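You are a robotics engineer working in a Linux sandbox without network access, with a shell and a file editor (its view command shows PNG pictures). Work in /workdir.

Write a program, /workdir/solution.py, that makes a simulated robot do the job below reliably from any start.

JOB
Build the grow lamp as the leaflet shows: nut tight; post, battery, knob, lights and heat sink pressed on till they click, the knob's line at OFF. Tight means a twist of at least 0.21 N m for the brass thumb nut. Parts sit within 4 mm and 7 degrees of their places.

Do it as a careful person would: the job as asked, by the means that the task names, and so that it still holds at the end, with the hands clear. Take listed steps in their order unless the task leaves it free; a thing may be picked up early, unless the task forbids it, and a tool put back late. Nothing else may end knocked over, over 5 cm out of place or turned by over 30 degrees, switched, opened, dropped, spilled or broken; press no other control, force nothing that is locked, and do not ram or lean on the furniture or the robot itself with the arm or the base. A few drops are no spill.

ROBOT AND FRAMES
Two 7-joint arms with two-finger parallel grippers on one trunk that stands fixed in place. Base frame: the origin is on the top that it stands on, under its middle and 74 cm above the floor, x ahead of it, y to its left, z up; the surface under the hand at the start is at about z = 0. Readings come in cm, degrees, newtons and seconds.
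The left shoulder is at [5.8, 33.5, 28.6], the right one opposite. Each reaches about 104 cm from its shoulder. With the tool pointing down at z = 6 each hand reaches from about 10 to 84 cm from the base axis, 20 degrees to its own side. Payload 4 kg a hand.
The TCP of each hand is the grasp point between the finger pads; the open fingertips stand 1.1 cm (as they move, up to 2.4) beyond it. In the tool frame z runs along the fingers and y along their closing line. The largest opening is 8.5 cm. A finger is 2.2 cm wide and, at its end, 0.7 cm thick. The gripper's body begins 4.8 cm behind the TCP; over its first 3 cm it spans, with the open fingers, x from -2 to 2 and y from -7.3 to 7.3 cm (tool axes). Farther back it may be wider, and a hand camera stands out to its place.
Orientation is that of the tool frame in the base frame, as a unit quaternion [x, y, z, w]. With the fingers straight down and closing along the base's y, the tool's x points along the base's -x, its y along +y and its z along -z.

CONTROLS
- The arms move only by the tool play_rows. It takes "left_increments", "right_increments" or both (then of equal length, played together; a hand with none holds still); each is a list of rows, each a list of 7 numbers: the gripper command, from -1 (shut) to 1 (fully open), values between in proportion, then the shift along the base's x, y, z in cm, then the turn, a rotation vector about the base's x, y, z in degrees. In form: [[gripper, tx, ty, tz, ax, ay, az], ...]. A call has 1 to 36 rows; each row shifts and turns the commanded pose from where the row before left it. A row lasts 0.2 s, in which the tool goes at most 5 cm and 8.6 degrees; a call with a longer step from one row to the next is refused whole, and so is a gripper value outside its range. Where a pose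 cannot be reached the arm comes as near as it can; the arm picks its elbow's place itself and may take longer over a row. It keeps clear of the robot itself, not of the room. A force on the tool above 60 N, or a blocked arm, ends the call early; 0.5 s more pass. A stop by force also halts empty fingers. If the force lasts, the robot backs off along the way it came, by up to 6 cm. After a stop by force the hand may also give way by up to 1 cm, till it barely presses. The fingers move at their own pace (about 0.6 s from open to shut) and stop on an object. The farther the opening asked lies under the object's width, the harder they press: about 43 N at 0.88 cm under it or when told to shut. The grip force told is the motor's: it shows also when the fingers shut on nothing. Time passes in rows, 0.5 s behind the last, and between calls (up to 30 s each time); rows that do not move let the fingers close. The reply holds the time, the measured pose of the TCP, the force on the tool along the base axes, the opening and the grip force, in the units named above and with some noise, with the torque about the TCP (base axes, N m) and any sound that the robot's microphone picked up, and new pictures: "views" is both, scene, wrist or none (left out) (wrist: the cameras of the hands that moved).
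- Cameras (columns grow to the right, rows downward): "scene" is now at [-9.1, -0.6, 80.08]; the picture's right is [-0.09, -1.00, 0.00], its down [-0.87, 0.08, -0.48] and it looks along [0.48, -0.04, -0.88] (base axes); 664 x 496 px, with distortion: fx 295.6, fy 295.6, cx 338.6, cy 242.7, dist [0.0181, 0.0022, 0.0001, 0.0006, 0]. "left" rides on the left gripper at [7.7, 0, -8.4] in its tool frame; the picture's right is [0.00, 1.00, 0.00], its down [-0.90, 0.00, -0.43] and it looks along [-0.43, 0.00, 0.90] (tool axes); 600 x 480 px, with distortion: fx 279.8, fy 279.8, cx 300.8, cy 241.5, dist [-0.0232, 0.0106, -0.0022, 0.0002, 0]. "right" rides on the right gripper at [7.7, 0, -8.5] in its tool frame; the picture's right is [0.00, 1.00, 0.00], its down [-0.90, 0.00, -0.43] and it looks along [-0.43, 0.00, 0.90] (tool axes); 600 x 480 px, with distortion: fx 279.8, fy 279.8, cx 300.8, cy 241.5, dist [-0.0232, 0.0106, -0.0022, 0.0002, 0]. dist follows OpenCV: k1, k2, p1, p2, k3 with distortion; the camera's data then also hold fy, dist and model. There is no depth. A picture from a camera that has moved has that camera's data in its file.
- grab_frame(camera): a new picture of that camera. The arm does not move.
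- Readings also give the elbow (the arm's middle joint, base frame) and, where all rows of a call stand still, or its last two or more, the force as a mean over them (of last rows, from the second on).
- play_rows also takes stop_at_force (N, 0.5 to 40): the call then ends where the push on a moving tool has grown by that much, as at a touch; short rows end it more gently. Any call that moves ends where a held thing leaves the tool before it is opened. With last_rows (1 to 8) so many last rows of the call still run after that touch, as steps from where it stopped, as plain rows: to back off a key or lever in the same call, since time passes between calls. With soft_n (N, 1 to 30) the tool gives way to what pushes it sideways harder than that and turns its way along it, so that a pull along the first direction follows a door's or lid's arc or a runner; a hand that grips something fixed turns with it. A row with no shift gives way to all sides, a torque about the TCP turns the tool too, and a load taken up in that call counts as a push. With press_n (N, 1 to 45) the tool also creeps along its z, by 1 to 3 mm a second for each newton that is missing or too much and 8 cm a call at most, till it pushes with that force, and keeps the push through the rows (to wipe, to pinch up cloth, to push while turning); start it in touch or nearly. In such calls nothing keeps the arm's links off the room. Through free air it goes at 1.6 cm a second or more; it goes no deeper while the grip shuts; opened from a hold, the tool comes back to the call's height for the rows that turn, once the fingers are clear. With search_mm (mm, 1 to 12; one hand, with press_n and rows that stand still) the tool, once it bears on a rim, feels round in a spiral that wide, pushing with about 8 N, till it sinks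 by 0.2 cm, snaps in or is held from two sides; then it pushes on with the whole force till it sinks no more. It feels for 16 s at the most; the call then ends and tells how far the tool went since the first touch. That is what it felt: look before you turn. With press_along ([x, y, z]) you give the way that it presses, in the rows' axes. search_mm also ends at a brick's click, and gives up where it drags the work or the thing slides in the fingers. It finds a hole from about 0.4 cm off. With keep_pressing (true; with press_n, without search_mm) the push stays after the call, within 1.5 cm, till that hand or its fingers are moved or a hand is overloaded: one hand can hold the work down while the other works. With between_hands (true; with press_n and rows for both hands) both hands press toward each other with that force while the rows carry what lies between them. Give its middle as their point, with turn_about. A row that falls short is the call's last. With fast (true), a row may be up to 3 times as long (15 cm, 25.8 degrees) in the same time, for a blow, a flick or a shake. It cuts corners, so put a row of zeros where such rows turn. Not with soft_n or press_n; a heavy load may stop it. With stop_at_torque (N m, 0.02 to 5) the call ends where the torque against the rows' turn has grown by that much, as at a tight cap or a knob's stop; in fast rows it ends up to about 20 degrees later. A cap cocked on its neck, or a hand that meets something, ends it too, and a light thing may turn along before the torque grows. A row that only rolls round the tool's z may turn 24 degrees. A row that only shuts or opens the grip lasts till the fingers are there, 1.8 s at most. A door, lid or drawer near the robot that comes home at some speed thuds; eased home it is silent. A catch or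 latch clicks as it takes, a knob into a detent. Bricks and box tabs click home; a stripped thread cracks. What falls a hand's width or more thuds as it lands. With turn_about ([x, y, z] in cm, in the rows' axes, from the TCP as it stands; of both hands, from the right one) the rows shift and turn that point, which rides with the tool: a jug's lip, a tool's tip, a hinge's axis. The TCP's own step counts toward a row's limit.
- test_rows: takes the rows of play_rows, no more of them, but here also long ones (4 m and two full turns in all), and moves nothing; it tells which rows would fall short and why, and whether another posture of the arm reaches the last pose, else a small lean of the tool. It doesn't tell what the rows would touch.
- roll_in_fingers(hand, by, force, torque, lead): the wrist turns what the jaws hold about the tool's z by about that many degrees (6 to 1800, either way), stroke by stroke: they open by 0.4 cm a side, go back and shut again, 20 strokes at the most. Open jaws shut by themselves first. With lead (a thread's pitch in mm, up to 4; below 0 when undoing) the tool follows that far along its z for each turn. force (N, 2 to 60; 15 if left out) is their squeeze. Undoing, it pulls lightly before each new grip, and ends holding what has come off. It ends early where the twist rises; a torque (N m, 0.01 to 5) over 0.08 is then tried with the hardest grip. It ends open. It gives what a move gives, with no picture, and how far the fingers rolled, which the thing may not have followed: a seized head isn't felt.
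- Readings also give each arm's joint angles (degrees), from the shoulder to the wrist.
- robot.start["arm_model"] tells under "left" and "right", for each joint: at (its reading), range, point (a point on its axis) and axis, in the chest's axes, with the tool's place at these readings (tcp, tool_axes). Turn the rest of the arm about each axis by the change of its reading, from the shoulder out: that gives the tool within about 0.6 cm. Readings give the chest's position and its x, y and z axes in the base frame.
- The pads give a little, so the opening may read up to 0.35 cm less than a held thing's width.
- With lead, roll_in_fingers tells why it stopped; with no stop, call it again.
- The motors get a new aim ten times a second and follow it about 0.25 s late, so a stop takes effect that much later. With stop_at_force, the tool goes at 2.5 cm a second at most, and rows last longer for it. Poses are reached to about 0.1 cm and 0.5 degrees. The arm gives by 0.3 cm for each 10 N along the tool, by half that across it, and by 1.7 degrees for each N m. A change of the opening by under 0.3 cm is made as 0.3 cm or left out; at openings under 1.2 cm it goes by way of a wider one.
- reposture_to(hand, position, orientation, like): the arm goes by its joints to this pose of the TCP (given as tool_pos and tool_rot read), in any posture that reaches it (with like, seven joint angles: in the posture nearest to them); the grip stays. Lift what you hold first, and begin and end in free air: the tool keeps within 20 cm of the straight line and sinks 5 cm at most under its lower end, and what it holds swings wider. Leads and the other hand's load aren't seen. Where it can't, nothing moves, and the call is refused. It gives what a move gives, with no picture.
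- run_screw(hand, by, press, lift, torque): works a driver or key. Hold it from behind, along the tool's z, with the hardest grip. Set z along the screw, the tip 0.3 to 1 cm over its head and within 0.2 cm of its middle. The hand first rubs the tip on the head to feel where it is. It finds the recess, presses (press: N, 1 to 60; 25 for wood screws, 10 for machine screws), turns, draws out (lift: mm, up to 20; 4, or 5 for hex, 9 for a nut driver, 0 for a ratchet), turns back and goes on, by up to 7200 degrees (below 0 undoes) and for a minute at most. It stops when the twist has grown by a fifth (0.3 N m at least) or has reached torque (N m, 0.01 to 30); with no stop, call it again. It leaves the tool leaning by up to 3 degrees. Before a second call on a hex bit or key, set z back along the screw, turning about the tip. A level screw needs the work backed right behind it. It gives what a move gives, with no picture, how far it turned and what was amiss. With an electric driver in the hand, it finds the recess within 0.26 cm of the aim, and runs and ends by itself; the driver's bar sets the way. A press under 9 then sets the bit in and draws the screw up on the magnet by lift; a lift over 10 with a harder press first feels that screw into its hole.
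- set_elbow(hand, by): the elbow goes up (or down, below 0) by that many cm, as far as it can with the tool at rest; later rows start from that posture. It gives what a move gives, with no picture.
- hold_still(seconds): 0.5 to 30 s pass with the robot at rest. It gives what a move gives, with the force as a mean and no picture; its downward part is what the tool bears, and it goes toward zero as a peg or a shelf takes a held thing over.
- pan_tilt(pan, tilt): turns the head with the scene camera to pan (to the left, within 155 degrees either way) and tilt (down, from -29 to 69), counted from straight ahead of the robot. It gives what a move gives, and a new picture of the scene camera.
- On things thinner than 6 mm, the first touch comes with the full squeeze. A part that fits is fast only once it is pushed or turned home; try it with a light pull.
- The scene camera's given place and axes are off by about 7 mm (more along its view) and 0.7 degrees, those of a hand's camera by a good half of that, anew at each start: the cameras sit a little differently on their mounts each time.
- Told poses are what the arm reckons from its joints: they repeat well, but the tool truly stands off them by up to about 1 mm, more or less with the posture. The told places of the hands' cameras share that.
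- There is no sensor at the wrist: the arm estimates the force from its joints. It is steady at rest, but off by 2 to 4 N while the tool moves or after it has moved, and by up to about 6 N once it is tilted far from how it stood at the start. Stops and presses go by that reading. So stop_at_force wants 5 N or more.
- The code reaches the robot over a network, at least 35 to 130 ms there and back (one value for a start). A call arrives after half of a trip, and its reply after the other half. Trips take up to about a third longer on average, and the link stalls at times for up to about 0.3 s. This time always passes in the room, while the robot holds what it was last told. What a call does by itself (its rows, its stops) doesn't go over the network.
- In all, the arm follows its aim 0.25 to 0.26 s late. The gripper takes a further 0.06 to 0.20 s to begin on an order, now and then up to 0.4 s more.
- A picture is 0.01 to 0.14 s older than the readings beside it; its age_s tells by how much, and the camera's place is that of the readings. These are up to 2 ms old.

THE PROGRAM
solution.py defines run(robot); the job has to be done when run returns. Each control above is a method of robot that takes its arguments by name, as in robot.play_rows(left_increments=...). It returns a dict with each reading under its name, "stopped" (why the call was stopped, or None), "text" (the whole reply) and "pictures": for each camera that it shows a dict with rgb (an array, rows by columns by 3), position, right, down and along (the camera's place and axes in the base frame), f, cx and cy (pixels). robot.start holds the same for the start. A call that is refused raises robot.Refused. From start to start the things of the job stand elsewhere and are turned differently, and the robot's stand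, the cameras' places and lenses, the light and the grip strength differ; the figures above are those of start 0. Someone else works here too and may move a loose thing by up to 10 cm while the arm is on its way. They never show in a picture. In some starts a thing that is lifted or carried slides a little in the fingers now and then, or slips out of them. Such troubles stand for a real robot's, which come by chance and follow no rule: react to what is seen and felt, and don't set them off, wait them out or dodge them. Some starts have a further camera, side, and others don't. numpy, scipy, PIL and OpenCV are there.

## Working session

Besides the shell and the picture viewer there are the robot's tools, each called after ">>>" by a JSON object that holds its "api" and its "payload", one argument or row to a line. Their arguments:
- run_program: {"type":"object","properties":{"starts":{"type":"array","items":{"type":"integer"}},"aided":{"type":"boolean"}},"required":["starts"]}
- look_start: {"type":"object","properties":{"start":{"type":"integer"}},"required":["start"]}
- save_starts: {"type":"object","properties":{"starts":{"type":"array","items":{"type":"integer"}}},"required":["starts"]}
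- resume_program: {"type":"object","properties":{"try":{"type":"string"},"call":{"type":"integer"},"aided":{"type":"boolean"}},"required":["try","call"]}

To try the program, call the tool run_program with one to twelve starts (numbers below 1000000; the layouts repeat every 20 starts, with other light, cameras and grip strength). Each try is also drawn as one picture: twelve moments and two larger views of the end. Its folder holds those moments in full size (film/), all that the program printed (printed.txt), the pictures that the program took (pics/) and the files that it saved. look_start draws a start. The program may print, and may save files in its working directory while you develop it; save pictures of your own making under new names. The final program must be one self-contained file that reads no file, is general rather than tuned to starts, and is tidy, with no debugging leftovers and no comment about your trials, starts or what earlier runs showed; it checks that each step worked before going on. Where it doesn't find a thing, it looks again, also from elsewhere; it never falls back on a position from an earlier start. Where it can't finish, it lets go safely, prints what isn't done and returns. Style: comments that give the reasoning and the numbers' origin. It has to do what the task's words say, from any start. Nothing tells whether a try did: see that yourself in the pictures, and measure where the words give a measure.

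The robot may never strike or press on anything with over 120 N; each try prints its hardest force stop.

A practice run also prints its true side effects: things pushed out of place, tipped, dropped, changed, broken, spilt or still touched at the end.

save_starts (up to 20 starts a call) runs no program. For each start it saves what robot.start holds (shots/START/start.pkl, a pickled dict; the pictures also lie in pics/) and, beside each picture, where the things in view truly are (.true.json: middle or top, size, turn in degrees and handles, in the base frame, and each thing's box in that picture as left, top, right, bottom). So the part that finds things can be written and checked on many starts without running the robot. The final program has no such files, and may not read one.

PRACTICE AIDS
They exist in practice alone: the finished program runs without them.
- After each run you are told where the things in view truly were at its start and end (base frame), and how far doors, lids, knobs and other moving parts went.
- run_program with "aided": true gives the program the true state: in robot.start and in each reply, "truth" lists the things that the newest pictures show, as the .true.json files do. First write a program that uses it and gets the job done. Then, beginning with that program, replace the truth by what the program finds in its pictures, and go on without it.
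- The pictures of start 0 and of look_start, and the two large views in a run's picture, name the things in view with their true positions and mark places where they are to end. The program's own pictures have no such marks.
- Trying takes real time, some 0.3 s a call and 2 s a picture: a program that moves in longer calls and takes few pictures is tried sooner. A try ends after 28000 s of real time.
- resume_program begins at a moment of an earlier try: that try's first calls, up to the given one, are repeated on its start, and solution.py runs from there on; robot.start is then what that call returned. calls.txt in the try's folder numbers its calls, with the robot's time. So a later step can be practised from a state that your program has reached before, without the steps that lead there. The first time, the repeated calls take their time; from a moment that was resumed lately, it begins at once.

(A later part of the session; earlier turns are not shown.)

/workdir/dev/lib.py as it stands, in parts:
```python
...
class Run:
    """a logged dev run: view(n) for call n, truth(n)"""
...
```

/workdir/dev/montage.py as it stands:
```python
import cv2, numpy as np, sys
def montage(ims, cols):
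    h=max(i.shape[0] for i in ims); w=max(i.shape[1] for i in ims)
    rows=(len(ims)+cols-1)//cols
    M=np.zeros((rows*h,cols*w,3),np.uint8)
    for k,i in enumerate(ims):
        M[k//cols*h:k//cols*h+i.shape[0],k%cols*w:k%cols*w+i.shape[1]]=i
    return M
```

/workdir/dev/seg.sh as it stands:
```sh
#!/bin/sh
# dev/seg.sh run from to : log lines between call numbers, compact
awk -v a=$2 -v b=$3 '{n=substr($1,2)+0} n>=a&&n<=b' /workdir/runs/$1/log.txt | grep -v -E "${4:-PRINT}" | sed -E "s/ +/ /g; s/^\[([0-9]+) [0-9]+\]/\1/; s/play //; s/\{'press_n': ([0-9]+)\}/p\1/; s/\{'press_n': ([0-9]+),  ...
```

>>> {"api": "run_program", "payload": {
  "starts": [30,31,32,33,34,35,36,37,38,39],
  "aided": true
}}

```text
start 30: the program ran to its end; ended at 1104 s after 386 calls; force stops 0; side effects: lamp red on the floor; picture: runs/021_start30/film.png
truly, at the start (base frame, cm): lamp foot middle [33.8, -12.4, 2.3], turned -27.0 degrees; clay saucer middle [42.0, 21.5, 1.4], turned -90.0 degrees; white lamp head middle [42.2, -42.8, 1.4], turned -90.0 degrees; black spacer middle [27.0, 23.0, 0.8], turned -90.0 degrees; green battery middle [27.0, 10.0, 1.8], turned -90.0 degrees; timer knob middle [33.2, 22.5, 1.3], turned -90.0 degrees; square lamp post middle [37.0, 11.5, 8.7], turned -90.0 degrees; brass thumb nut middle [27.0, 17.0, 1.1], turned -90.0 degrees; red plug-in light middle [27.9, -39.9, 1.5], turned 31.0 degrees; blue plug-in light middle [28.3, -45.8, 1.5], turned -65.0 degrees; white plug-in light middle [25.2, -53.6, 1.5], turned -107.0 degrees; black heat sink middle [33.9, -42.8, 1.6], turned -90.0 degrees; grow lamp leaflet middle [60.5, -12.0, 13.3], turned -90.0 degrees; yellow lamp tray middle [35.0, 17.0, 1.7], turned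 -90.0 degrees; grey lamp tray middle [34.7, -42.8, 0.7], turned -90.0 degrees
truly, at the end (base frame, cm): lamp foot middle [33.9, -12.4, 2.3], turned -27.0 degrees; clay saucer middle [36.1, -11.2, 2.2], turned -108.0 degrees; white lamp head middle [34.0, -9.7, 14.7], turned -27.0 degrees; green battery middle [25.3, -12.7, 2.6], turned -26.0 degrees; timer knob middle [39.5, -20.0, 2.1], turned -27.0 degrees; square lamp post middle [27.4, -6.3, 9.5], turned 63.0 degrees; brass thumb nut middle [27.4, -6.3, 17.2], turned 5.0 degrees; blue plug-in light middle [28.3, -45.8, 1.5], turned -65.0 degrees; white plug-in light middle [25.2, -53.6, 1.5], turned -107.0 degrees; black heat sink middle [33.9, -42.8, 1.6], turned -90.0 degrees; grey lamp tray middle [34.7, -42.8, 0.7], turned -90.0 degrees; blue towel middle [26.9, 42.0, 2.0], its own corners [[25.0, 42.3, 0.1], [18.5, 37.8, 1.2], [35.0, 36.6, 1.5], [41.3, 38.4, 0.1]], 21% lying open; drip tube middle [26.5, -72.0, 0.2]; drip tube middle [26.5, -73.9, 0.2]; tube plug middle [54.3, -72.0, 0.7], turned 90.0 degrees; drip tube middle [26.5, -75.8, 0.2]
Not done: red light, blue light, white light, heat sink

start 31: the program ran to its end; ended at 914 s after 342 calls; force stops 0; side effects: none; picture: runs/021_start31/film.png
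truly, at the start (base frame, cm): lamp foot middle [25.4, -5.6, 2.3], turned -162.0 degrees; clay saucer middle [35.4, 31.4, 1.4], turned -87.0 degrees; white lamp head middle [37.5, -30.9, 1.4], turned -90.0 degrees; green battery middle [21.0, 19.2, 1.8], turned -87.0 degrees; square lamp post middle [30.9, 21.2, 8.7], turned -87.0 degrees; black heat sink middle [29.6, -32.4, 1.6], turned 81.0 degrees; grow lamp leaflet middle [55.5, -2.0, 13.3], turned -90.0 degrees; grey lamp tray middle [30.0, -31.0, 0.7], turned -90.0 degrees; yellow lamp tray middle [28.7, 26.6, 1.7], turned -87.0 degrees
truly, at the end (base frame, cm): lamp foot middle [25.4, -5.6, 2.3], turned -161.0 degrees; clay saucer middle [24.6, -8.0, 2.2], turned -99.0 degrees; white lamp head middle [27.2, -7.6, 14.5], turned -162.0 degrees; black spacer middle [36.3, 12.7, 1.1], turned -63.0 degrees; green battery middle [31.2, 0.7, 2.6], turned -162.0 degrees; timer knob middle [16.0, -4.3, 2.1], turned -163.0 degrees; square lamp post middle [34.3, -5.3, 9.5], turned -72.0 degrees; red plug-in light middle [22.5, -23.6, 1.5], turned -91.0 degrees; blue plug-in light middle [23.8, -32.1, 1.5], turned 17.0 degrees; white plug-in light middle [23.8, -48.5, 1.1], turned 124.0 degrees; black heat sink middle [30.3, -31.9, 1.6], turned 78.0 degrees; tube plug middle [49.3, -62.0, 0.7], turned 90.0 degrees; tube plug middle [49.3, -63.9, 0.7], turned 90.0 degrees; tube plug middle [49.3, -65.8, 0.7], turned 90.0 degrees; blue towel middle [21.9, 52.0, 2.0], its own corners [[20.0, 52.3, 0.1], [13.4, 47.8, 1.2], [30.0, 46.6, 1.5], [36.3, 48.4, 0.1]], 21% lying open; tube plug middle [49.3, -67.7, 0.7], turned 90.0 degrees
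Not done: spacer, nut, red light, blue light, white light, heat sink

start 32: the program ran to its end; ended at 1024 s after 369 calls; force stops 0; side effects: none; picture: runs/021_start32/film.png
truly, at the start (base frame, cm): lamp foot middle [37.1, 2.0, 2.3], turned -76.0 degrees; clay saucer middle [42.0, 36.5, 1.4], turned -90.0 degrees; white lamp head middle [42.5, -25.9, 1.4], turned -90.0 degrees; black spacer middle [27.0, 38.0, 0.8], turned -90.0 degrees; green battery middle [27.0, 25.0, 1.8], turned -90.0 degrees; timer knob middle [33.2, 37.5, 1.3], turned -90.0 degrees; square lamp post middle [37.0, 26.5, 8.7], turned -90.0 degrees; brass thumb nut middle [27.0, 32.0, 1.1], turned -90.0 degrees; red plug-in light middle [26.5, -19.5, 1.5], turned -90.0 degrees; blue plug-in light middle [26.5, -26.0, 1.5], turned -90.0 degrees; white plug-in light middle [27.6, -43.6, 1.1], turned -18.0 degrees; black heat sink middle [34.7, -28.4, 1.6], turned 104.0 degrees; grow lamp leaflet middle [60.5, 3.0, 13.3], turned -90.0 degrees; yellow lamp tray middle [35.0, 32.0, 1.7], turned -90.0 degrees; grey lamp tray middle [35.0, -26.0, 0.7], turned -90.0 degrees
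truly, at the end (base frame, cm): lamp foot middle [37.1, 2.0, 2.3], turned -76.0 degrees; clay saucer middle [39.4, 1.0, 2.2], turned -151.0 degrees; white lamp head middle [39.4, 3.7, 14.7], turned -76.0 degrees; green battery middle [31.3, 8.3, 2.6], turned -76.0 degrees; timer knob middle [35.1, -7.2, 2.1], turned -78.0 degrees; square lamp post middle [37.5, 10.9, 9.5], turned 15.0 degrees; brass thumb nut middle [37.5, 10.9, 17.2], turned 46.0 degrees; black heat sink middle [40.0, 1.2, 16.3], turned 104.0 degrees; blue towel middle [26.9, 57.0, 2.0], its own corners [[25.0, 57.3, 0.1], [18.5, 52.8, 1.2], [35.0, 51.6, 1.5], [41.3, 53.4, 0.1]], 21% lying open; drip tube middle [26.5, -57.0, 0.2]; drip tube middle [26.5, -58.9, 0.2]; drip tube middle [26.5, -60.8, 0.2]; drip tube middle [26.5, -62.7, 0.2]; drip tube middle [26.5, -64.6, 0.2]; drip tube middle [26.5, -66.5, 0.2]; tube plug middle [54.3, -57.0, 0.7], turned 90.0 degrees
The lamp is built.

start 33: the program ran to its end; ended at 1002 s after 367 calls; force stops 0; side effects: none; picture: runs/021_start33/film.png
truly, at the start (base frame, cm): lamp foot middle [30.1, -8.1, 2.3], turned 169.0 degrees; clay saucer middle [37.0, 26.5, 1.4], turned -90.0 degrees; white lamp head middle [37.5, -35.9, 1.4], turned -90.0 degrees; black spacer middle [22.0, 28.0, 0.8], turned -90.0 degrees; green battery middle [22.0, 15.0, 1.8], turned -90.0 degrees; timer knob middle [28.2, 27.5, 1.3], turned -90.0 degrees; square lamp post middle [32.0, 16.5, 8.7], turned -90.0 degrees; brass thumb nut middle [22.0, 22.0, 1.1], turned -90.0 degrees; red plug-in light middle [21.5, -29.5, 1.5], turned -90.0 degrees; blue plug-in light middle [21.5, -36.0, 1.5], turned -90.0 degrees; black heat sink middle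 [29.2, -36.0, 1.6], turned -90.0 degrees; grow lamp leaflet middle [56.1, -12.6, 13.3], turned -90.0 degrees; yellow lamp tray middle [30.0, 22.0, 1.7], turned -90.0 degrees; grey lamp tray middle [30.0, -36.0, 0.7], turned -90.0 degrees
truly, at the end (base frame, cm): lamp foot middle [29.9, -8.1, 2.3], turned 168.0 degrees; clay saucer middle [28.1, -9.8, 2.2], turned -72.0 degrees; white lamp head middle [30.5, -10.7, 14.7], turned 168.0 degrees; black spacer middle [37.8, -12.4, 16.1], turned 166.0 degrees; green battery middle [38.1, -5.5, 2.6], turned 168.0 degrees; timer knob middle [22.4, -2.3, 2.1], turned 168.0 degrees; square lamp post middle [37.7, -12.3, 9.5], turned 78.0 degrees; brass thumb nut middle [37.7, -12.3, 17.2], turned -161.0 degrees; red plug-in light middle [31.7, -11.0, 15.2], turned 3.0 degrees; blue plug-in light middle [27.9, -10.2, 15.3], turned -66.0 degrees; white plug-in light middle [25.5, 0.9, 1.2], turned 164.0 degrees; black heat sink middle [29.2, -36.0, 1.6], turned -90.0 degrees; tube plug middle [49.3, -67.0, 0.7], turned 90.0 degrees; tube plug middle [49.3, -68.9, 0.7], turned 90.0 degrees; blue towel middle [21.9, 47.0, 2.0], its own corners [[20.0, 47.3, 0.1], [13.5, 42.8, 1.2], [30.0, 41.6, 1.5], [36.3, 43.4, 0.1]], 21% lying open; tube plug middle [49.3, -70.8, 0.7], turned 90.0 degrees
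Not done: white light, heat sink

start 34: the program ran to its end; ended at 868 s after 292 calls; force stops 0; side effects: none; picture: runs/021_start34/film.png
truly, at the start (base frame, cm): lamp foot middle [25.7, -9.2, 2.3], turned -16.0 degrees; clay saucer middle [36.0, 27.8, 1.4], turned -86.0 degrees; white lamp head middle [37.5, -35.9, 1.4], turned -90.0 degrees; black spacer middle [20.9, 28.4, 0.8], turned -86.0 degrees; green battery middle [21.7, 15.4, 1.8], turned -86.0 degrees; timer knob middle [27.1, 28.3, 1.3], turned -86.0 degrees; square lamp post middle [31.6, 17.5, 8.7], turned -86.0 degrees; brass thumb nut middle [21.3, 22.4, 1.1], turned -86.0 degrees; red plug-in light middle [24.4, -26.6, 1.5], turned 73.0 degrees; blue plug-in light middle [21.5, -36.0, 1.5], turned -90.0 degrees; white plug-in light middle [29.4, -53.8, 1.1], turned -18.0 degrees; black heat sink middle [29.0, -40.2, 1.6], turned 114.0 degrees; grow lamp leaflet middle [56.0, -6.9, 13.3], turned -90.0 degrees; yellow lamp tray middle [29.2, 22.9, 1.7], turned -86.0 degrees; grey lamp tray middle [30.0, -36.0, 0.7], turned -90.0 degrees
truly, at the end (base frame, cm): lamp foot middle [25.7, -9.2, 2.3], turned -16.0 degrees; clay saucer middle [27.6, -7.7, 2.2], turned -146.0 degrees; white lamp head middle [25.3, -6.5, 14.7], turned -16.0 degrees; green battery middle [17.3, -11.2, 2.6], turned 165.0 degrees; timer knob middle [32.7, -15.6, 2.1], turned -17.0 degrees; square lamp post middle [18.2, -4.5, 9.5], turned 74.0 degrees; brass thumb nut middle [18.2, -4.5, 17.2], turned -170.0 degrees; red plug-in light middle [24.1, -6.2, 15.2], turned 155.0 degrees; blue plug-in light middle [31.2, -42.1, 1.6], turned -141.0 degrees; white plug-in light middle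 [29.4, -53.8, 1.1], turned -18.0 degrees; black heat sink middle [37.6, -35.2, 1.6], turned 120.0 degrees; tube plug middle [49.3, -67.0, 0.7], turned 90.0 degrees; tube plug middle [49.3, -68.9, 0.7], turned 90.0 degrees; blue towel middle [21.9, 47.0, 2.0], its own corners [[20.0, 47.3, 0.1], [13.5, 42.8, 1.2], [30.0, 41.6, 1.5], [36.3, 43.4, 0.1]], 21% lying open; tube plug middle [49.3, -70.8, 0.7], turned 90.0 degrees; tube plug middle [49.3, -72.7, 0.7], turned 90.0 degrees
Not done: blue light, white light, heat sink

start 35: the program ran to its end; ended at 285 s after 82 calls; force stops 0; side effects: none; picture: runs/021_start35/film.png
truly, at the start (base frame, cm): lamp foot middle [31.6, -12.9, 2.3], turned -137.0 degrees; clay saucer middle [40.4, 23.2, 1.4], turned -88.0 degrees; white lamp head middle [42.2, -40.9, 1.4], turned -89.0 degrees; black spacer middle [25.4, 24.1, 0.8], turned -88.0 degrees; green battery middle [25.9, 11.1, 1.8], turned -88.0 degrees; timer knob middle [31.6, 23.9, 1.3], turned -88.0 degrees; square lamp post middle [35.9, 13.0, 8.7], turned -88.0 degrees; brass thumb nut middle [25.6, 18.1, 1.1], turned -88.0 degrees; red plug-in light middle [28.6, -30.9, 1.5], turned 45.0 degrees; blue plug-in light middle [28.7, -41.8, 1.5], turned 12.0 degrees; white plug-in light middle [28.2, -51.7, 1.7], turned -160.0 degrees; black heat sink middle [33.9, -41.1, 1.6], turned -89.0 degrees; grow lamp leaflet middle [60.5, -12.0, 13.3], turned -90.0 degrees; grey lamp tray middle [34.7, -41.1, 0.7], turned -89.0 degrees; yellow lamp tray middle [33.6, 18.5, 1.7], turned -88.0 degrees
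truly, at the end (base frame, cm): lamp foot middle [31.6, -12.9, 2.3], turned -137.0 degrees; clay saucer middle [31.9, -15.4, 2.2], turned 64.0 degrees; white lamp head middle [42.2, -40.9, 1.4], turned -89.0 degrees; black spacer middle [25.4, 24.1, 0.8], turned -88.0 degrees; green battery middle [27.7, 3.2, 2.1], turned -114.0 degrees; timer knob middle [31.6, 23.9, 1.3], turned -88.0 degrees; square lamp post middle [35.9, 13.0, 8.7], turned -88.0 degrees; brass thumb nut middle [25.6, 18.1, 1.1], turned -88.0 degrees; red plug-in light middle [28.6, -30.9, 1.5], turned 45.0 degrees; blue plug-in light middle [28.7, -41.8, 1.5], turned 12.0 degrees; white plug-in light middle [28.2, -51.7, 1.7], turned -160.0 degrees; black heat sink middle [33.9, -41.1, 1.6], turned -89.0 degrees; blue towel middle [26.9, 42.0, 2.0], its own corners [[25.0, 42.3, 0.1], [18.5, 37.8, 1.2], [35.0, 36.6, 1.5], [41.3, 38.4, 0.1]], 21% lying open; grey lamp tray middle [34.7, -41.1, 0.7], turned -89.0 degrees; drip tube middle [26.5, -72.0, 0.2]; drip tube middle [26.5, -73.9, 0.2]
Not done: battery, knob, post, head, spacer, nut, red light, blue light, white light, heat sink

start 36: the program ran to its end; ended at 1117 s after 392 calls; force stops 1, the hardest at 94 N; side effects: none; picture: runs/021_start36/film.png
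truly, at the start (base frame, cm): lamp foot middle [28.1, -10.5, 2.3], turned -21.0 degrees; clay saucer middle [37.0, 26.5, 1.4], turned -90.0 degrees; white lamp head middle [37.5, -35.9, 1.4], turned -90.0 degrees; black spacer middle [22.0, 28.0, 0.8], turned -90.0 degrees; green battery middle [22.0, 15.0, 1.8], turned -90.0 degrees; timer knob middle [28.2, 27.5, 1.3], turned -90.0 degrees; square lamp post middle [32.0, 16.5, 8.7], turned -90.0 degrees; brass thumb nut middle [22.0, 22.0, 1.1], turned -90.0 degrees; red plug-in light middle [21.5, -29.5, 1.5], turned -90.0 degrees; blue plug-in light middle [21.5, -36.0, 1.5], turned -90.0 degrees; white plug-in light middle [23.9, -43.6, 1.5], turned -95.0 degrees; black heat sink middle [29.2, -36.0, 1.6], turned -90.0 degrees; grow lamp leaflet middle [55.5, -7.0, 13.3], turned -90.0 degrees; yellow lamp tray middle [30.0, 22.0, 1.7], turned -90.0 degrees; grey lamp tray middle [30.0, -36.0, 0.7], turned -90.0 degrees
truly, at the end (base frame, cm): lamp foot middle [28.0, -10.6, 2.3], turned -21.0 degrees; clay saucer middle [30.2, -9.3, 2.2], turned 113.0 degrees; white lamp head middle [37.5, -35.9, 1.4], turned -90.0 degrees; black spacer middle [8.8, 16.6, 0.8], turned -92.0 degrees; green battery middle [23.7, 4.4, 1.8], turned -161.0 degrees; timer knob middle [18.3, 2.0, 1.3], turned 34.0 degrees; square lamp post middle [22.1, 8.9, 8.7], turned -71.0 degrees; brass thumb nut middle [15.2, 1.0, 1.1], turned -165.0 degrees; red plug-in light middle [21.5, -29.5, 1.5], turned -90.0 degrees; blue plug-in light middle [21.5, -36.0, 1.5], turned -90.0 degrees; white plug-in light middle [23.9, -43.6, 1.5], turned -95.0 degrees; black heat sink middle [29.2, -36.0, 1.6], turned -90.0 degrees; tube plug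 middle [49.3, -67.0, 0.7], turned 90.0 degrees; tube plug middle [49.3, -68.9, 0.7], turned 90.0 degrees; blue towel middle [21.9, 47.0, 2.0], its own corners [[20.0, 47.3, 0.1], [13.5, 42.8, 1.2], [30.0, 41.6, 1.5], [36.3, 43.4, 0.1]], 21% lying open; tube plug middle [49.3, -70.8, 0.7], turned 90.0 degrees
Not done: battery, knob, post, head, spacer, nut, red light, blue light, white light, heat sink

start 37: the program ran to its end; ended at 883 s after 283 calls; force stops 0; side effects: none; picture: runs/021_start37/film.png
truly, at the start (base frame, cm): lamp foot middle [31.3, 3.5, 2.3], turned -179.0 degrees; clay saucer middle [41.4, 35.6, 1.4], turned -92.0 degrees; white lamp head middle [42.5, -25.9, 1.4], turned -90.0 degrees; black spacer middle [26.5, 37.7, 0.8], turned -92.0 degrees; green battery middle [26.0, 24.7, 1.8], turned -92.0 degrees; timer knob middle [32.7, 36.9, 1.3], turned -92.0 degrees; square lamp post middle [36.1, 25.8, 8.7], turned -92.0 degrees; brass thumb nut middle [26.3, 31.7, 1.1], turned -92.0 degrees; red plug-in light middle [26.4, -15.7, 1.5], turned 29.0 degrees; blue plug-in light middle [26.5, -26.0, 1.5], turned -90.0 degrees; black heat sink middle [34.2, -26.0, 1.6], turned -90.0 degrees; yellow lamp tray middle [34.3, 31.4, 1.7], turned -92.0 degrees; grow lamp leaflet middle [61.1, 4.4, 13.3], turned -91.0 degrees; blue towel middle [26.9, 57.0, 2.0], its own corners [[25.0, 57.3, 0.1], [18.5, 52.8, 1.2], [35.0, 51.6, 1.5], [41.3, 53.4, 0.1]], 21% lying open; grey lamp tray middle [35.0, -26.0, 0.7], turned -90.0 degrees
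truly, at the end (base frame, cm): lamp foot middle [31.3, 3.5, 2.3], turned -179.0 degrees; clay saucer middle [29.9, 1.5, 2.2], turned -136.0 degrees; white lamp head middle [32.4, 1.1, 14.7], turned -180.0 degrees; black spacer middle [39.9, 1.2, 16.1], turned -166.0 degrees; green battery middle [38.7, 7.9, 2.6], turned -179.0 degrees; timer knob middle [22.7, 7.6, 2.1], turned -178.0 degrees; square lamp post middle [39.8, 1.2, 9.5], turned 91.0 degrees; brass thumb nut middle [39.8, 1.2, 17.2], turned -58.0 degrees; red plug-in light middle [26.8, -11.5, 1.1], turned -134.0 degrees; blue plug-in light middle [26.5, -26.0, 1.5], turned -90.0 degrees; white plug-in light middle [23.1, -42.0, 1.1], turned 32.0 degrees; black heat sink middle [34.2, -26.0, 1.6], turned -90.0 degrees; blue towel middle [26.9, 57.0, 2.0], its own corners [[25.0, 57.3, 0.1], [18.5, 52.8, 1.2], [35.0, 51.6, 1.5], [41.3, 53.4, 0.1]], 21% lying open; drip tube middle [26.5, -57.0, 0.2]; drip tube middle [26.5, -58.9, 0.2]; drip tube middle [26.5, -60.8, 0.2]
Not done: red light, blue light, white light, heat sink

start 38: the program ran to its end; ended at 1044 s after 361 calls; force stops 0; side effects: none; picture: runs/021_start38/film.png
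truly, at the start (base frame, cm): lamp foot middle [27.0, -1.7, 2.3], turned -179.0 degrees; clay saucer middle [35.6, 32.9, 1.4], turned -90.0 degrees; white lamp head middle [36.7, -29.6, 1.4], turned -88.0 degrees; black spacer middle [20.6, 34.5, 0.8], turned -90.0 degrees; green battery middle [20.5, 21.5, 1.8], turned -90.0 degrees; timer knob middle [26.8, 33.9, 1.3], turned -90.0 degrees; square lamp post middle [30.5, 22.9, 8.7], turned -90.0 degrees; brass thumb nut middle [20.6, 28.5, 1.1], turned -90.0 degrees; red plug-in light middle [25.5, -20.6, 1.5], turned -59.0 degrees; blue plug-in light middle [22.9, -31.5, 1.5], turned -171.0 degrees; white plug-in light middle [18.1, -41.6, 1.5], turned 150.0 degrees; black heat sink middle [28.4, -30.0, 1.6], turned -88.0 degrees; grow lamp leaflet middle [55.5, -2.0, 13.3], turned -90.0 degrees; yellow lamp tray middle [28.6, 28.4, 1.7], turned -90.0 degrees; grey lamp tray middle [29.2, -30.0, 0.7], turned -88.0 degrees; blue towel middle [21.9, 52.0, 2.0], its own corners [[20.0, 52.3, 0.1], [13.4, 47.8, 1.2], [30.0, 46.6, 1.5], [36.3, 48.4, 0.1]], 21% lying open
truly, at the end (base frame, cm): lamp foot middle [27.0, -1.7, 2.3], turned -179.0 degrees; clay saucer middle [25.5, -3.7, 2.2], turned -147.0 degrees; white lamp head middle [28.1, -4.1, 14.7], turned 180.0 degrees; green battery middle [34.4, 2.6, 2.6], turned -179.0 degrees; timer knob middle [18.4, 2.4, 2.1], turned -179.0 degrees; brass thumb nut middle [35.5, -4.1, 17.2], turned -101.0 degrees; black heat sink middle [25.5, -4.1, 16.3], turned 180.0 degrees; tube plug middle [49.3, -62.0, 0.7], turned 90.0 degrees; tube plug middle [49.3, -63.9, 0.7], turned 90.0 degrees; tube plug middle [49.3, -65.8, 0.7], turned 90.0 degrees; blue towel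 middle [21.9, 52.0, 2.0], its own corners [[20.0, 52.3, 0.1], [13.4, 47.8, 1.2], [30.0, 46.6, 1.5], [36.3, 48.4, 0.1]], 21% lying open; tube plug middle [49.3, -67.7, 0.7], turned 90.0 degrees; tube plug middle [49.3, -69.6, 0.7], turned 90.0 degrees; drip tube middle [21.5, -62.0, 0.2]; tube plug middle [49.3, -71.5, 0.7], turned 90.0 degrees; drip tube middle [21.5, -63.9, 0.2]
The lamp is built.

start 39: the program ran to its end; ended at 479 s after 182 calls; force stops 0; side effects: none; picture: runs/021_start39/film.png
truly, at the start (base frame, cm): lamp foot middle [26.7, -1.3, 2.3], turned -152.0 degrees; clay saucer middle [36.1, 32.0, 1.4], turned -87.0 degrees; white lamp head middle [37.5, -30.9, 1.4], turned -90.0 degrees; black spacer middle [21.1, 32.7, 0.8], turned -87.0 degrees; green battery middle [21.7, 19.7, 1.8], turned -87.0 degrees; timer knob middle [27.3, 32.5, 1.3], turned -87.0 degrees; square lamp post middle [31.6, 21.7, 8.7], turned -87.0 degrees; brass thumb nut middle [21.4, 26.7, 1.1], turned -87.0 degrees; red plug-in light middle [25.8, -16.0, 1.1], turned -16.0 degrees; blue plug-in light middle [21.5, -31.0, 1.5], turned -90.0 degrees; white plug-in light middle [23.7, -41.1, 1.5], turned -171.0 degrees; black heat sink middle [29.2, -31.0, 1.6], turned -90.0 degrees; grow lamp leaflet middle [55.5, -2.0, 13.3], turned -90.0 degrees; yellow lamp tray middle [29.4, 27.1, 1.7], turned -87.0 degrees; grey lamp tray middle [30.0, -31.0, 0.7], turned -90.0 degrees
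truly, at the end (base frame, cm): lamp foot middle [26.7, -1.3, 2.3], turned -152.0 degrees; clay saucer middle [26.3, -3.8, 2.2], turned -105.0 degrees; white lamp head middle [37.5, -30.9, 1.4], turned -90.0 degrees; black spacer middle [21.1, 32.7, 0.8], turned -87.0 degrees; green battery middle [31.4, 5.9, 2.6], turned -151.0 degrees; timer knob middle [17.2, -1.5, 2.1], turned -152.0 degrees; square lamp post middle [35.5, 11.9, 8.3], turned -77.0 degrees; brass thumb nut middle [21.4, 26.7, 1.1], turned -87.0 degrees; red plug-in light middle [25.8, -16.0, 1.1], turned -16.0 degrees; blue plug-in light middle [21.5, -31.0, 1.5], turned -90.0 degrees; white plug-in light middle [23.7, -41.1, 1.5], turned -171.0 degrees; black heat sink middle [29.2, -31.0, 1.6], turned -90.0 degrees; tube plug middle [49.3, -62.0, 0.7], turned 90.0 degrees; tube plug middle [49.3, -63.9, 0.7], turned 90.0 degrees; tube plug middle [49.3, -65.8, 0.7], turned 90.0 degrees; blue towel middle [21.9, 52.0, 2.0], its own corners [[20.0, 52.3, 0.1], [13.4, 47.8, 1.2], [30.0, 46.6, 1.5], [36.3, 48.4, 0.1]], 21% lying open
Not done: post, head, spacer, nut, red light, blue light, white light, heat sink
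```

```bash
cd /workdir; for k in 30 31 33 34 35 36 37 39; do echo "# $k"; grep -E "INJECTED|PRINT|Error|DETOUR" runs/021_start$k/log.txt | sed -E 's/ +/ /g; s/PRINT //; s/^\[([0-9]+) [0-9]+\]/\1/' | cut -c1-75 | uniq -f1 -c | sed -E 's/^ +//' | head -14; done
```

```text
# 30
1 92 INJECTED again knob [47.03 -9.92 6.31]
1 92 knob: it slipped out of the fingers
1 229 INJECTED again red light [ 37.54 -16.73 20.03]
1 229 red light: it slipped out of the fingers
2 309 red light: the red light is nowhere to be seen
1 383 Stopped: the red light could not be put on.
1 386 Not done: red light, blue light, white light, heat sink
# 31
1 140 INJECTED again head [ 30.29 -13.01 12.79]
1 140 head: it slipped out of the fingers
1 189 INJECTED again spacer [34.53 4.29 18.85]
1 189 spacer: it slipped out of the fingers
2 257 spacer: the spacer is nowhere to be seen
1 339 Stopped: the spacer could not be put on.
1 342 Not done: spacer, nut, red light, blue light, white light, heat sink
# 33
1 75 INJECTED again battery [30.46 -0.11 7.23]
1 75 battery: it slipped out of the fingers
1 244 INJECTED again blue light [ 24.36 -28.58 10.07]
1 244 blue light: it slipped out of the fingers
1 293 INJECTED again white light [ 28.7 -36.76 10.52]
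1 293 white light: it slipped out of the fingers
1 302 == PLAN white light right DETOUR cost 8.3 slant 45 open 4.4
1 316 == PLAN white light right DETOUR cost 5.3 slant 45 open 4.4
1 318 == PLAN white light right DETOUR cost 4.7 slant 37 open 4.4
8 341 white light: it found no way there; nothing moved
1 348 Stopped: the white light could not be put on.
1 358 Not done: white light, heat sink
# 34
1 177 INJECTED again nut [20. 8.59 14.77]
1 177 nut: it slipped out of the fingers
1 242 INJECTED again blue light [ 26.8 -14.95 18.11]
1 242 blue light: it slipped out of the fingers
11 289 blue light: no grip reaches it
1 289 Stopped: the blue light could not be put on.
1 292 Not done: blue light, white light, heat sink
# 35
1 72 INJECTED again battery [31.87 -2.14 7.54]
1 72 battery: it slipped out of the fingers
11 81 battery: no grip reaches it
1 81 Stopped: the battery could not be put on.
1 82 Not done: battery, knob, post, head, spacer, nut, red light, blue light,
# 36
1 166 == PLAN battery right DETOUR cost 6.0 slant 45 open 6.8
1 186 INJECTED again battery [19.69 0.54 9.23]
1 186 battery: it slipped out of the fingers
1 324 == PLAN battery right DETOUR cost 5.7 slant 25 open 6.8
1 336 battery: the arm did not get there
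6 391 battery: no grip reaches it
1 391 Stopped: the battery could not be put on.
1 392 Not done: battery, knob, post, head, spacer, nut, red light, blue light
# 37
1 98 INJECTED again knob [35.22 12.15 7.71]
1 98 knob: it slipped out of the fingers
1 151 INJECTED again post [40.79 3.01 20.86]
1 151 post: it slipped out of the fingers
1 158 == PLAN post left DETOUR cost 3.2 slant 0 open 3.6
1 275 INJECTED again red light [30.73 -9.13 12.76]
1 275 red light: it slipped out of the fingers
11 282 red light: no grip reaches it
1 282 Stopped: the red light could not be put on.
1 283 Not done: red light, blue light, white light, heat sink
# 39
1 77 INJECTED again battery [22.59 11.97 6.75]
1 77 battery: it slipped out of the fingers
1 123 INJECTED again knob [18.37 15.22 5.59]
1 123 knob: it slipped out of the fingers
1 174 INJECTED again post [36.28 8.31 20.98]
1 174 post: it slipped out of the fingers
11 181 post: no grip reaches it
1 181 Stopped: the post could not be put on.
1 182 Not done: post, head, spacer, nut, red light, blue light, white light, 
```

```bash
cd /workdir && dev/seg.sh 021_start36 44 190 "repo|press_n" 180 | head -64
```

```text
46 foot 2 ok [28.01 -10.48 2.23] y-21.2 t0.1 s0.78 T[28.1 -10.5 2.3] y-21 t0
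46 calib right 0.73 [-0.22 -0.3 0.14 -0.23 0.46 0.05]
77 search saucer 14 T[37.0 26.5 1.4] y-90 t0
111 search saucer 14 [36.97 26.44 1.3] y1.0 t0.3 s0.47 | [37.74 26.57 1.01] y0.8 t0.1 s0.24 T[37.0 26.5 1.4] y-90 t0
111 == PLAN saucer right direct cost 1.0 slant 0 open 9.6
117 saucer 1 ok [36.93 26.44 1.3] y1.2 t0.4 s0.86 T[37.0 26.5 1.4] y-90 t0
119 saucer 1 ok [36.9 26.43 1.38] y1.5 t0.3 s0.86 T[37.0 26.5 1.4] y-90 t0
119 saucer 2 ok [36.89 26.45 1.39] y1.9 t0.2 s0.87 T[37.0 26.5 1.4] y-90 t0
123 held [36.9 26.42 2.4] y1.8 t0.2 s0.82 tool [-0.01 -0.05 0.92] T[37.0 26.5 2.4] y-90 t0
125 held [28.82 -12.43 4.66] y-155.0 t0.1 s0.86 tool [-0. -0.05 0.9] T[28.9 -12.4 4.6] y113 t0
125 foot 1 ok [27.96 -10.62 2.32] y-21.0 t0.1 s0.77 T[28.0 -10.6 2.3] y-21 t0
127 held [30.07 -9.32 3.63] y-154.9 t0.1 s0.87 tool [0. -0.05 0.9] T[30.1 -9.3 3.6] y113 t0
127 foot 2 ok [27.96 -10.64 2.31] y-21.0 t0.1 s0.78 T[28.0 -10.6 2.3] y-21 t0
127 lined [30.06 -9.35 3.1]
133 foot 1 ok [27.95 -10.63 2.3] y-21.0 t0.1 s0.83 T[28.0 -10.6 2.3] y-21 t0
133 saucer 1 ok [30.1 -9.34 2.24] y-154.9 t0.1 s0.98 T[30.2 -9.3 2.2] y113 t0
133 misfit [0.05 0.04 0.06 0.]
133 DONE saucer T[30.2 -9.3 2.2] y113 t0 cpu 67 mb 429
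166 search battery 14 [19.45 6.39 1.71] y69.0 t91.5 s0.44 | [19.86 6.26 1.61] y80.5 t90.0 s0.26 T[19.5 6.4 1.8] y-111 t0
166 == PLAN battery right DETOUR cost 6.0 slant 45 open 6.8
169 battery 1 FAIL [18.11 6.71 1.43] y68.0 t90.0 s0.08 T[16.0 12.2 1.8] y-112 t0
175 search battery 3 [11.34 16.51 1.59] y63.4 t0.3 s0.85 | [11.34 16.51 1.59] y-116.7 t89.7 s0.73 T[11.4 16.5 1.8] y-117 t0
175 again battery T[11.4 16.5 1.8] y-117 t0 cpu 81 mb 429
175 == PLAN battery right direct cost 1.7 slant 0 open 4.6
177 battery 1 ok [11.24 16.34 1.45] y62.9 t0.1 s0.86 T[11.4 16.5 1.8] y-117 t0
179 battery 1 ok [11.25 16.35 1.7] y63.1 t1.7 s0.90 T[11.4 16.5 1.8] y-117 t0
179 battery 2 ok [11.25 16.35 1.55] y62.8 t0.1 s0.77 T[11.4 16.5 1.8] y-117 t0
183 held [11.19 16.22 2.58] y62.7 t0.8 s0.73 tool [-0.13 -0.03 1.96] T[11.4 16.4 2.8] y-117 t0
186 INJECTED again battery [19.69 0.54 9.23]
186 !! SETBACK in route it slipped out of the fingers
186 PRINT battery: it slipped out of the fingers
```

View /workdir/runs/021_start36/film.png

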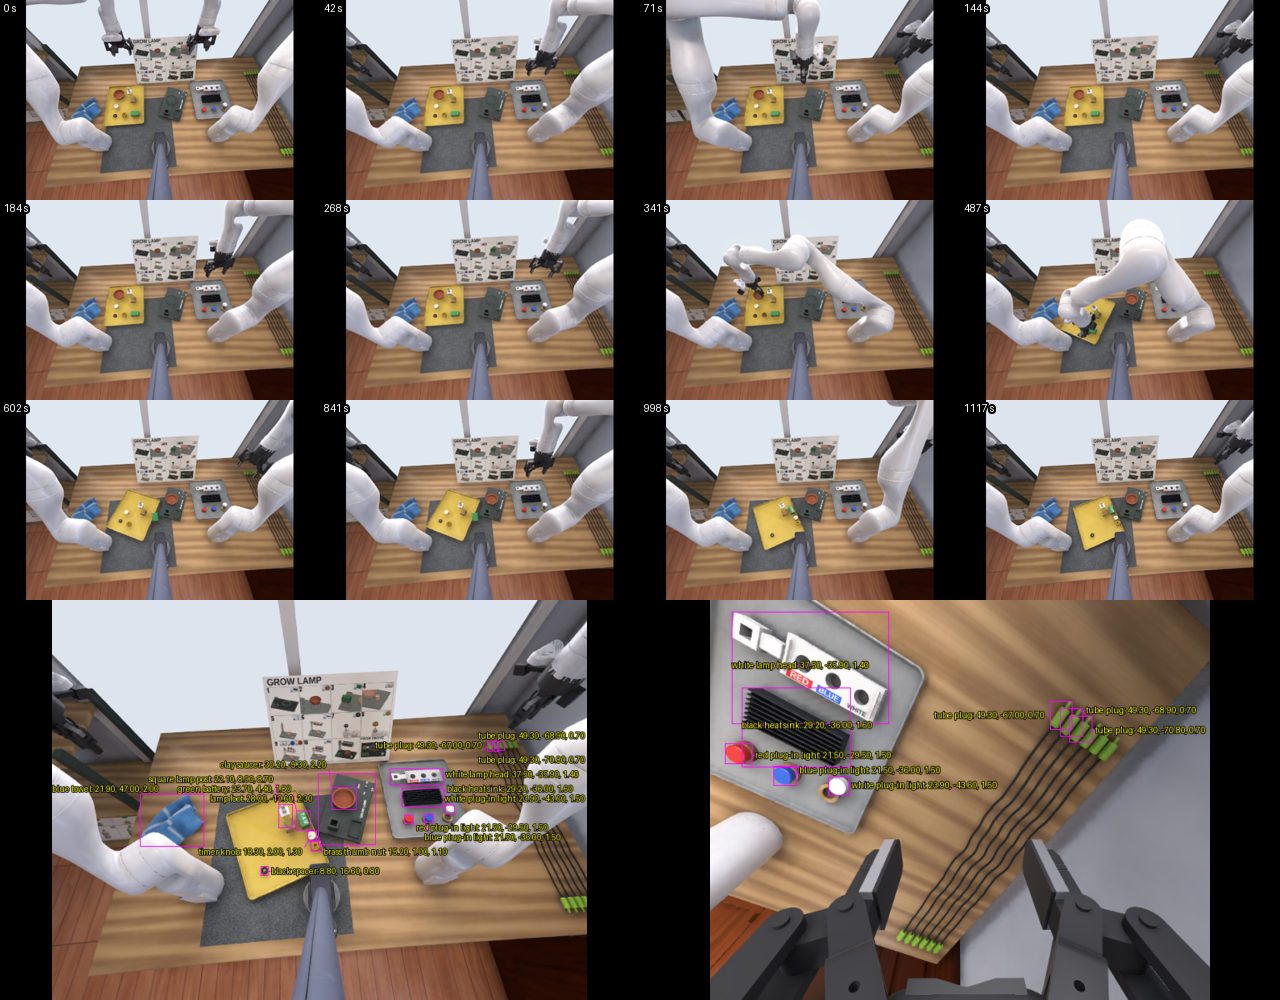

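```bash
cd /workdir && dev/seg.sh 021_start36 0 46 "repo|press_n" 180 | head -40; cd dev; python3 - <<'E'
from lib import *
R=Run('021_start36'); ns=sorted(R.files)
ims=[cv2.resize(cv2.imread(R.files[n])[::-1,::-1],(450,360),interpolation=cv2.INTER_AREA) for n in (ns[1],ns[11],ns[12])]
cv2.imwrite('../view/a.png',np.hstack(ims))
E
```

```text
0 DROPS {'heat sink': 0.7530191055979365 'knob': 0.4890927007845663 'battery': 0.5469266387396813 'x': 0}
37 search foot 8 [27.88 -10.54 1.72] y-21.6 t1.6 s0.46 T[28.1 -10.5 2.3] y-21 t0
37 calib right 0.71 [-0.26 -0.35 0.17 -0.3 0.5 0.02]
37 calib left 0.71 [-0.19 0.31 -0.09 -0.13 0.1 -0.41]
37 search yellow tray 14 [29.93 21.95 1.61] y-90.0 t0.4 s0.37 | [31.13 21.95 1.65] y90.0 t0.4 s0.37 T[30.0 22.0 1.7] y-90 t0(old)
37 search grey tray 14 [29.89 -35.99 0.76] y-90.0 t0.5 s0.80 | [29.14 -35.98 0.73] y89.9 t0.3 s0.46 T[30.0 -36.0 0.7] y-90 t0(old)
37 search leaflet 14 [53.51 -6.39 12.72] y-91.8 t0.4 s0.48 | [52.78 -11.67 13.41] y-89.9 t0.4 s0.47 T[55.5 -7.0 13.3] y-90 t0(old)
37 search head 14 [37.4 -35.93 1.41] y-90.0 t0.2 s0.71 | [37.4 -35.89 0.99] y-90.0 t178.3 s0.50 T[37.5 -35.9 1.4] y-90 t0
37 search post 14 [6.04 -28.74 8.44] y54.0 t0.3 s0.35 | [32.69 -38.11 1.72] y13.9 t87.7 s0.30 T[32.0 16.5 8.7] y-90 t0
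37 search heat sink 14 [29.11 -36.01 1.65] y89.8 t0.1 s0.76 | [30.27 -35.82 2.62] y-90.5 t90.2 s0.47 T[29.2 -36.0 1.6] y-90 t0
37 search saucer 14 T[37.0 26.5 1.4] y-90 t0
37 search battery 14 [22.14 15.01 1.64] y96.0 t90.1 s0.24 | [20.84 13.94 1.68] y178.9 t89.9 s0.23 T[22.0 15.0 1.8] y-90 t0
37 search knob 14 [23.84 -43.65 1.55] y-3.6 t179.9 s0.47 | [23.85 -43.61 1.67] y96.8 t0.1 s0.34 T[28.2 27.5 1.3] y-90 t0
37 search nut 14 [21.93 22.01 1.02] y-1.1 t0.0 s0.40 | [21.9 22.13 1.28] y-0.4 t179.9 s0.33 T[22.0 22.0 1.1] y-90 t0
37 search red light 14 [21.46 -29.5 1.4] y2.9 t0.0 s0.80 | [21.27 -29.89 1.62] y157.4 t58.9 s0.49 T[21.5 -29.5 1.5] y-90 t0
37 search blue light 14 [21.47 -35.99 1.47] y-1.8 t0.0 s0.72 | [20.97 -36.53 1.61] y140.4 t58.9 s0.55 T[21.5 -36.0 1.5] y-90 t0
37 search white light 14 [45.82 -26.18 1.15] y84.8 t59.1 s0.20 | [46.58 -27.75 1.22] y139.5 t90.0 s0.20 T[23.9 -43.6 1.5] y-95 t1
37 search white light 14 [10.11 32.97 1.31] y-12.4 t90.0 s0.16 | [9.7 33.85 1.25] y9.8 t90.0 s0.16 T[23.9 -43.6 1.5] y-95 t1
37 search spacer 14 [34.63 -41.1 1.45] y92.2 t90.0 s0.42 | [34.6 -39.36 1.42] y92.9 t90.0 s0.41 T[22.0 28.0 0.8] y-90 t0
41 foot 2 FAIL [28.1 -10.51 2.25] y-21.3 t0.1 s0.10 T[28.1 -10.5 2.3] y-21 t0
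46 foot 2 ok [28.01 -10.48 2.23] y-21.2 t0.1 s0.78 T[28.1 -10.5 2.3] y-21 t0
46 calib right 0.73 [-0.22 -0.3 0.14 -0.23 0.46 0.05]
```

View /workdir/view/a.png

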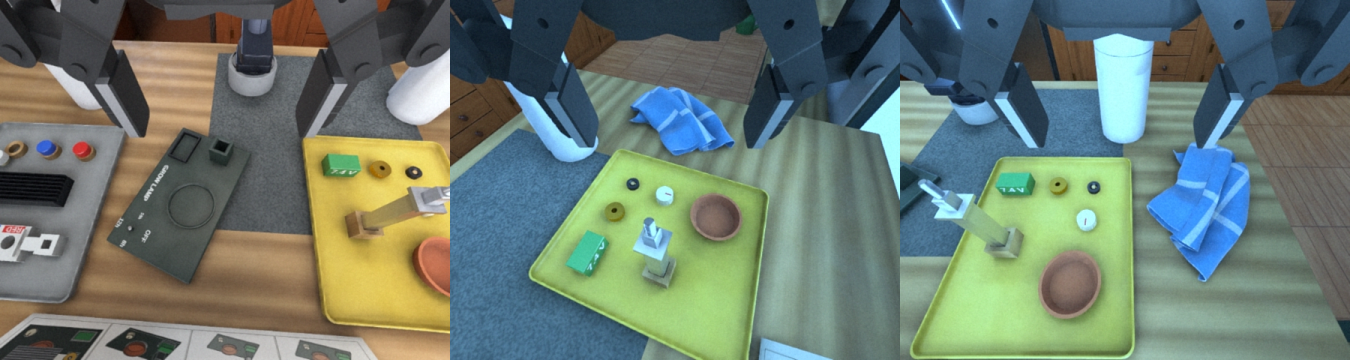

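>>> {"api": "save_starts", "payload": {
  "starts": [1000,1001,1002,1003,1004,1005,1006,1007,1008,1009,1010,1011,1012,1013,1014,1015,1016,1017,1018,1019]
}}

```text
shots/1000: start.pkl, pics/000_scene.true.json, pics/000_right.true.json, pics/000_left.true.json
shots/1001: start.pkl, pics/000_scene.true.json, pics/000_right.true.json, pics/000_left.true.json
shots/1002: start.pkl, pics/000_scene.true.json, pics/000_right.true.json, pics/000_left.true.json, pics/000_side.true.json
shots/1003: start.pkl, pics/000_scene.true.json, pics/000_right.true.json, pics/000_left.true.json
shots/1004: start.pkl, pics/000_scene.true.json, pics/000_right.true.json, pics/000_left.true.json
shots/1005: start.pkl, pics/000_scene.true.json, pics/000_right.true.json, pics/000_left.true.json, pics/000_side.true.json
shots/1006: start.pkl, pics/000_scene.true.json, pics/000_right.true.json, pics/000_left.true.json
shots/1007: start.pkl, pics/000_scene.true.json, pics/000_right.true.json, pics/000_left.true.json
shots/1008: start.pkl, pics/000_scene.true.json, pics/000_right.true.json, pics/000_left.true.json
shots/1009: start.pkl, pics/000_scene.true.json, pics/000_right.true.json, pics/000_left.true.json, pics/000_side.true.json
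shots/1010: start.pkl, pics/000_scene.true.json, pics/000_right.true.json, pics/000_left.true.json
shots/1011: start.pkl, pics/000_scene.true.json, pics/000_right.true.json, pics/000_left.true.json
shots/1012: start.pkl, pics/000_scene.true.json, pics/000_right.true.json, pics/000_left.true.json
shots/1013: start.pkl, pics/000_scene.true.json, pics/000_right.true.json, pics/000_left.true.json
shots/1014: start.pkl, pics/000_scene.true.json, pics/000_right.true.json, pics/000_left.true.json, pics/000_side.true.json
shots/1015: start.pkl, pics/000_scene.true.json, pics/000_right.true.json, pics/000_left.true.json
shots/1016: start.pkl, pics/000_scene.true.json, pics/000_right.true.json, pics/000_left.true.json, pics/000_side.true.json
shots/1017: start.pkl, pics/000_scene.true.json, pics/000_right.true.json, pics/000_left.true.json
shots/1018: start.pkl, pics/000_scene.true.json, pics/000_right.true.json, pics/000_left.true.json, pics/000_side.true.json
shots/1019: start.pkl, pics/000_scene.true.json, pics/000_right.true.json, pics/000_left.true.json, pics/000_side.true.json
```

```bash
cd /workdir; ls shots | head -50 | tr '\n' ' '; ls shots/1000 shots/1000/pics; df -h /workdir | tail -1
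```

```text
0 1 10 1000 1001 1002 1003 1004 1005 1006 1007 1008 1009 1010 1011 1012 1013 1014 1015 1016 1017 1018 1019 11 12 13 14 15 16 17 18 19 2 3 4 5 6 7 8 9 shots/1000:
pics
start.pkl

shots/1000/pics:
000_left.json
000_left.png
000_left.true.json
000_right.json
000_right.png
000_right.true.json
000_scene.json
000_scene.png
000_scene.true.json
/dev/vda        252G  4.4G   77G   6% /
```

>>> {"api": "save_starts", "payload": {
  "starts": [1020,1021,1022,1023,1024,1025,1026,1027,1028,1029,1030,1031,1032,1033,1034,1035,1036,1037,1038,1039]
}}

```text
shots/1020: start.pkl, pics/000_scene.true.json, pics/000_right.true.json, pics/000_left.true.json
shots/1021: start.pkl, pics/000_scene.true.json, pics/000_right.true.json, pics/000_left.true.json
shots/1022: start.pkl, pics/000_scene.true.json, pics/000_right.true.json, pics/000_left.true.json
shots/1023: start.pkl, pics/000_scene.true.json, pics/000_right.true.json, pics/000_left.true.json
shots/1024: start.pkl, pics/000_scene.true.json, pics/000_right.true.json, pics/000_left.true.json
shots/1025: start.pkl, pics/000_scene.true.json, pics/000_right.true.json, pics/000_left.true.json
shots/1026: start.pkl, pics/000_scene.true.json, pics/000_right.true.json, pics/000_left.true.json
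shots/1027: start.pkl, pics/000_scene.true.json, pics/000_right.true.json, pics/000_left.true.json
shots/1028: start.pkl, pics/000_scene.true.json, pics/000_right.true.json, pics/000_left.true.json, pics/000_side.true.json
shots/1029: start.pkl, pics/000_scene.true.json, pics/000_right.true.json, pics/000_left.true.json
shots/1030: start.pkl, pics/000_scene.true.json, pics/000_right.true.json, pics/000_left.true.json, pics/000_side.true.json
shots/1031: start.pkl, pics/000_scene.true.json, pics/000_right.true.json, pics/000_left.true.json, pics/000_side.true.json
shots/1032: start.pkl, pics/000_scene.true.json, pics/000_right.true.json, pics/000_left.true.json
shots/1033: start.pkl, pics/000_scene.true.json, pics/000_right.true.json, pics/000_left.true.json
shots/1034: start.pkl, pics/000_scene.true.json, pics/000_right.true.json, pics/000_left.true.json
shots/1035: start.pkl, pics/000_scene.true.json, pics/000_right.true.json, pics/000_left.true.json, pics/000_side.true.json
shots/1036: start.pkl, pics/000_scene.true.json, pics/000_right.true.json, pics/000_left.true.json
shots/1037: start.pkl, pics/000_scene.true.json, pics/000_right.true.json, pics/000_left.true.json
shots/1038: start.pkl, pics/000_scene.true.json, pics/000_right.true.json, pics/000_left.true.json
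shots/1039: start.pkl, pics/000_scene.true.json, pics/000_right.true.json, pics/000_left.true.json, pics/000_side.true.json
```

>>> {"api": "save_starts", "payload": {
  "starts": [1040,1041,1042,1043,1044,1045,1046,1047,1048,1049,1050,1051,1052,1053,1054,1055,1056,1057,1058,1059]
}}

```text
shots/1040: start.pkl, pics/000_scene.true.json, pics/000_right.true.json, pics/000_left.true.json, pics/000_side.true.json
shots/1041: start.pkl, pics/000_scene.true.json, pics/000_right.true.json, pics/000_left.true.json
shots/1042: start.pkl, pics/000_scene.true.json, pics/000_right.true.json, pics/000_left.true.json
shots/1043: start.pkl, pics/000_scene.true.json, pics/000_right.true.json, pics/000_left.true.json
shots/1044: start.pkl, pics/000_scene.true.json, pics/000_right.true.json, pics/000_left.true.json
shots/1045: start.pkl, pics/000_scene.true.json, pics/000_right.true.json, pics/000_left.true.json
shots/1046: start.pkl, pics/000_scene.true.json, pics/000_right.true.json, pics/000_left.true.json
shots/1047: start.pkl, pics/000_scene.true.json, pics/000_right.true.json, pics/000_left.true.json, pics/000_side.true.json
shots/1048: start.pkl, pics/000_scene.true.json, pics/000_right.true.json, pics/000_left.true.json
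shots/1049: start.pkl, pics/000_scene.true.json, pics/000_right.true.json, pics/000_left.true.json
shots/1050: start.pkl, pics/000_scene.true.json, pics/000_right.true.json, pics/000_left.true.json
shots/1051: start.pkl, pics/000_scene.true.json, pics/000_right.true.json, pics/000_left.true.json
shots/1052: start.pkl, pics/000_scene.true.json, pics/000_right.true.json, pics/000_left.true.json
shots/1053: start.pkl, pics/000_scene.true.json, pics/000_right.true.json, pics/000_left.true.json
shots/1054: start.pkl, pics/000_scene.true.json, pics/000_right.true.json, pics/000_left.true.json
shots/1055: start.pkl, pics/000_scene.true.json, pics/000_right.true.json, pics/000_left.true.json
shots/1056: start.pkl, pics/000_scene.true.json, pics/000_right.true.json, pics/000_left.true.json
shots/1057: start.pkl, pics/000_scene.true.json, pics/000_right.true.json, pics/000_left.true.json
shots/1058: start.pkl, pics/000_scene.true.json, pics/000_right.true.json, pics/000_left.true.json
shots/1059: start.pkl, pics/000_scene.true.json, pics/000_right.true.json, pics/000_left.true.json, pics/000_side.true.json
```

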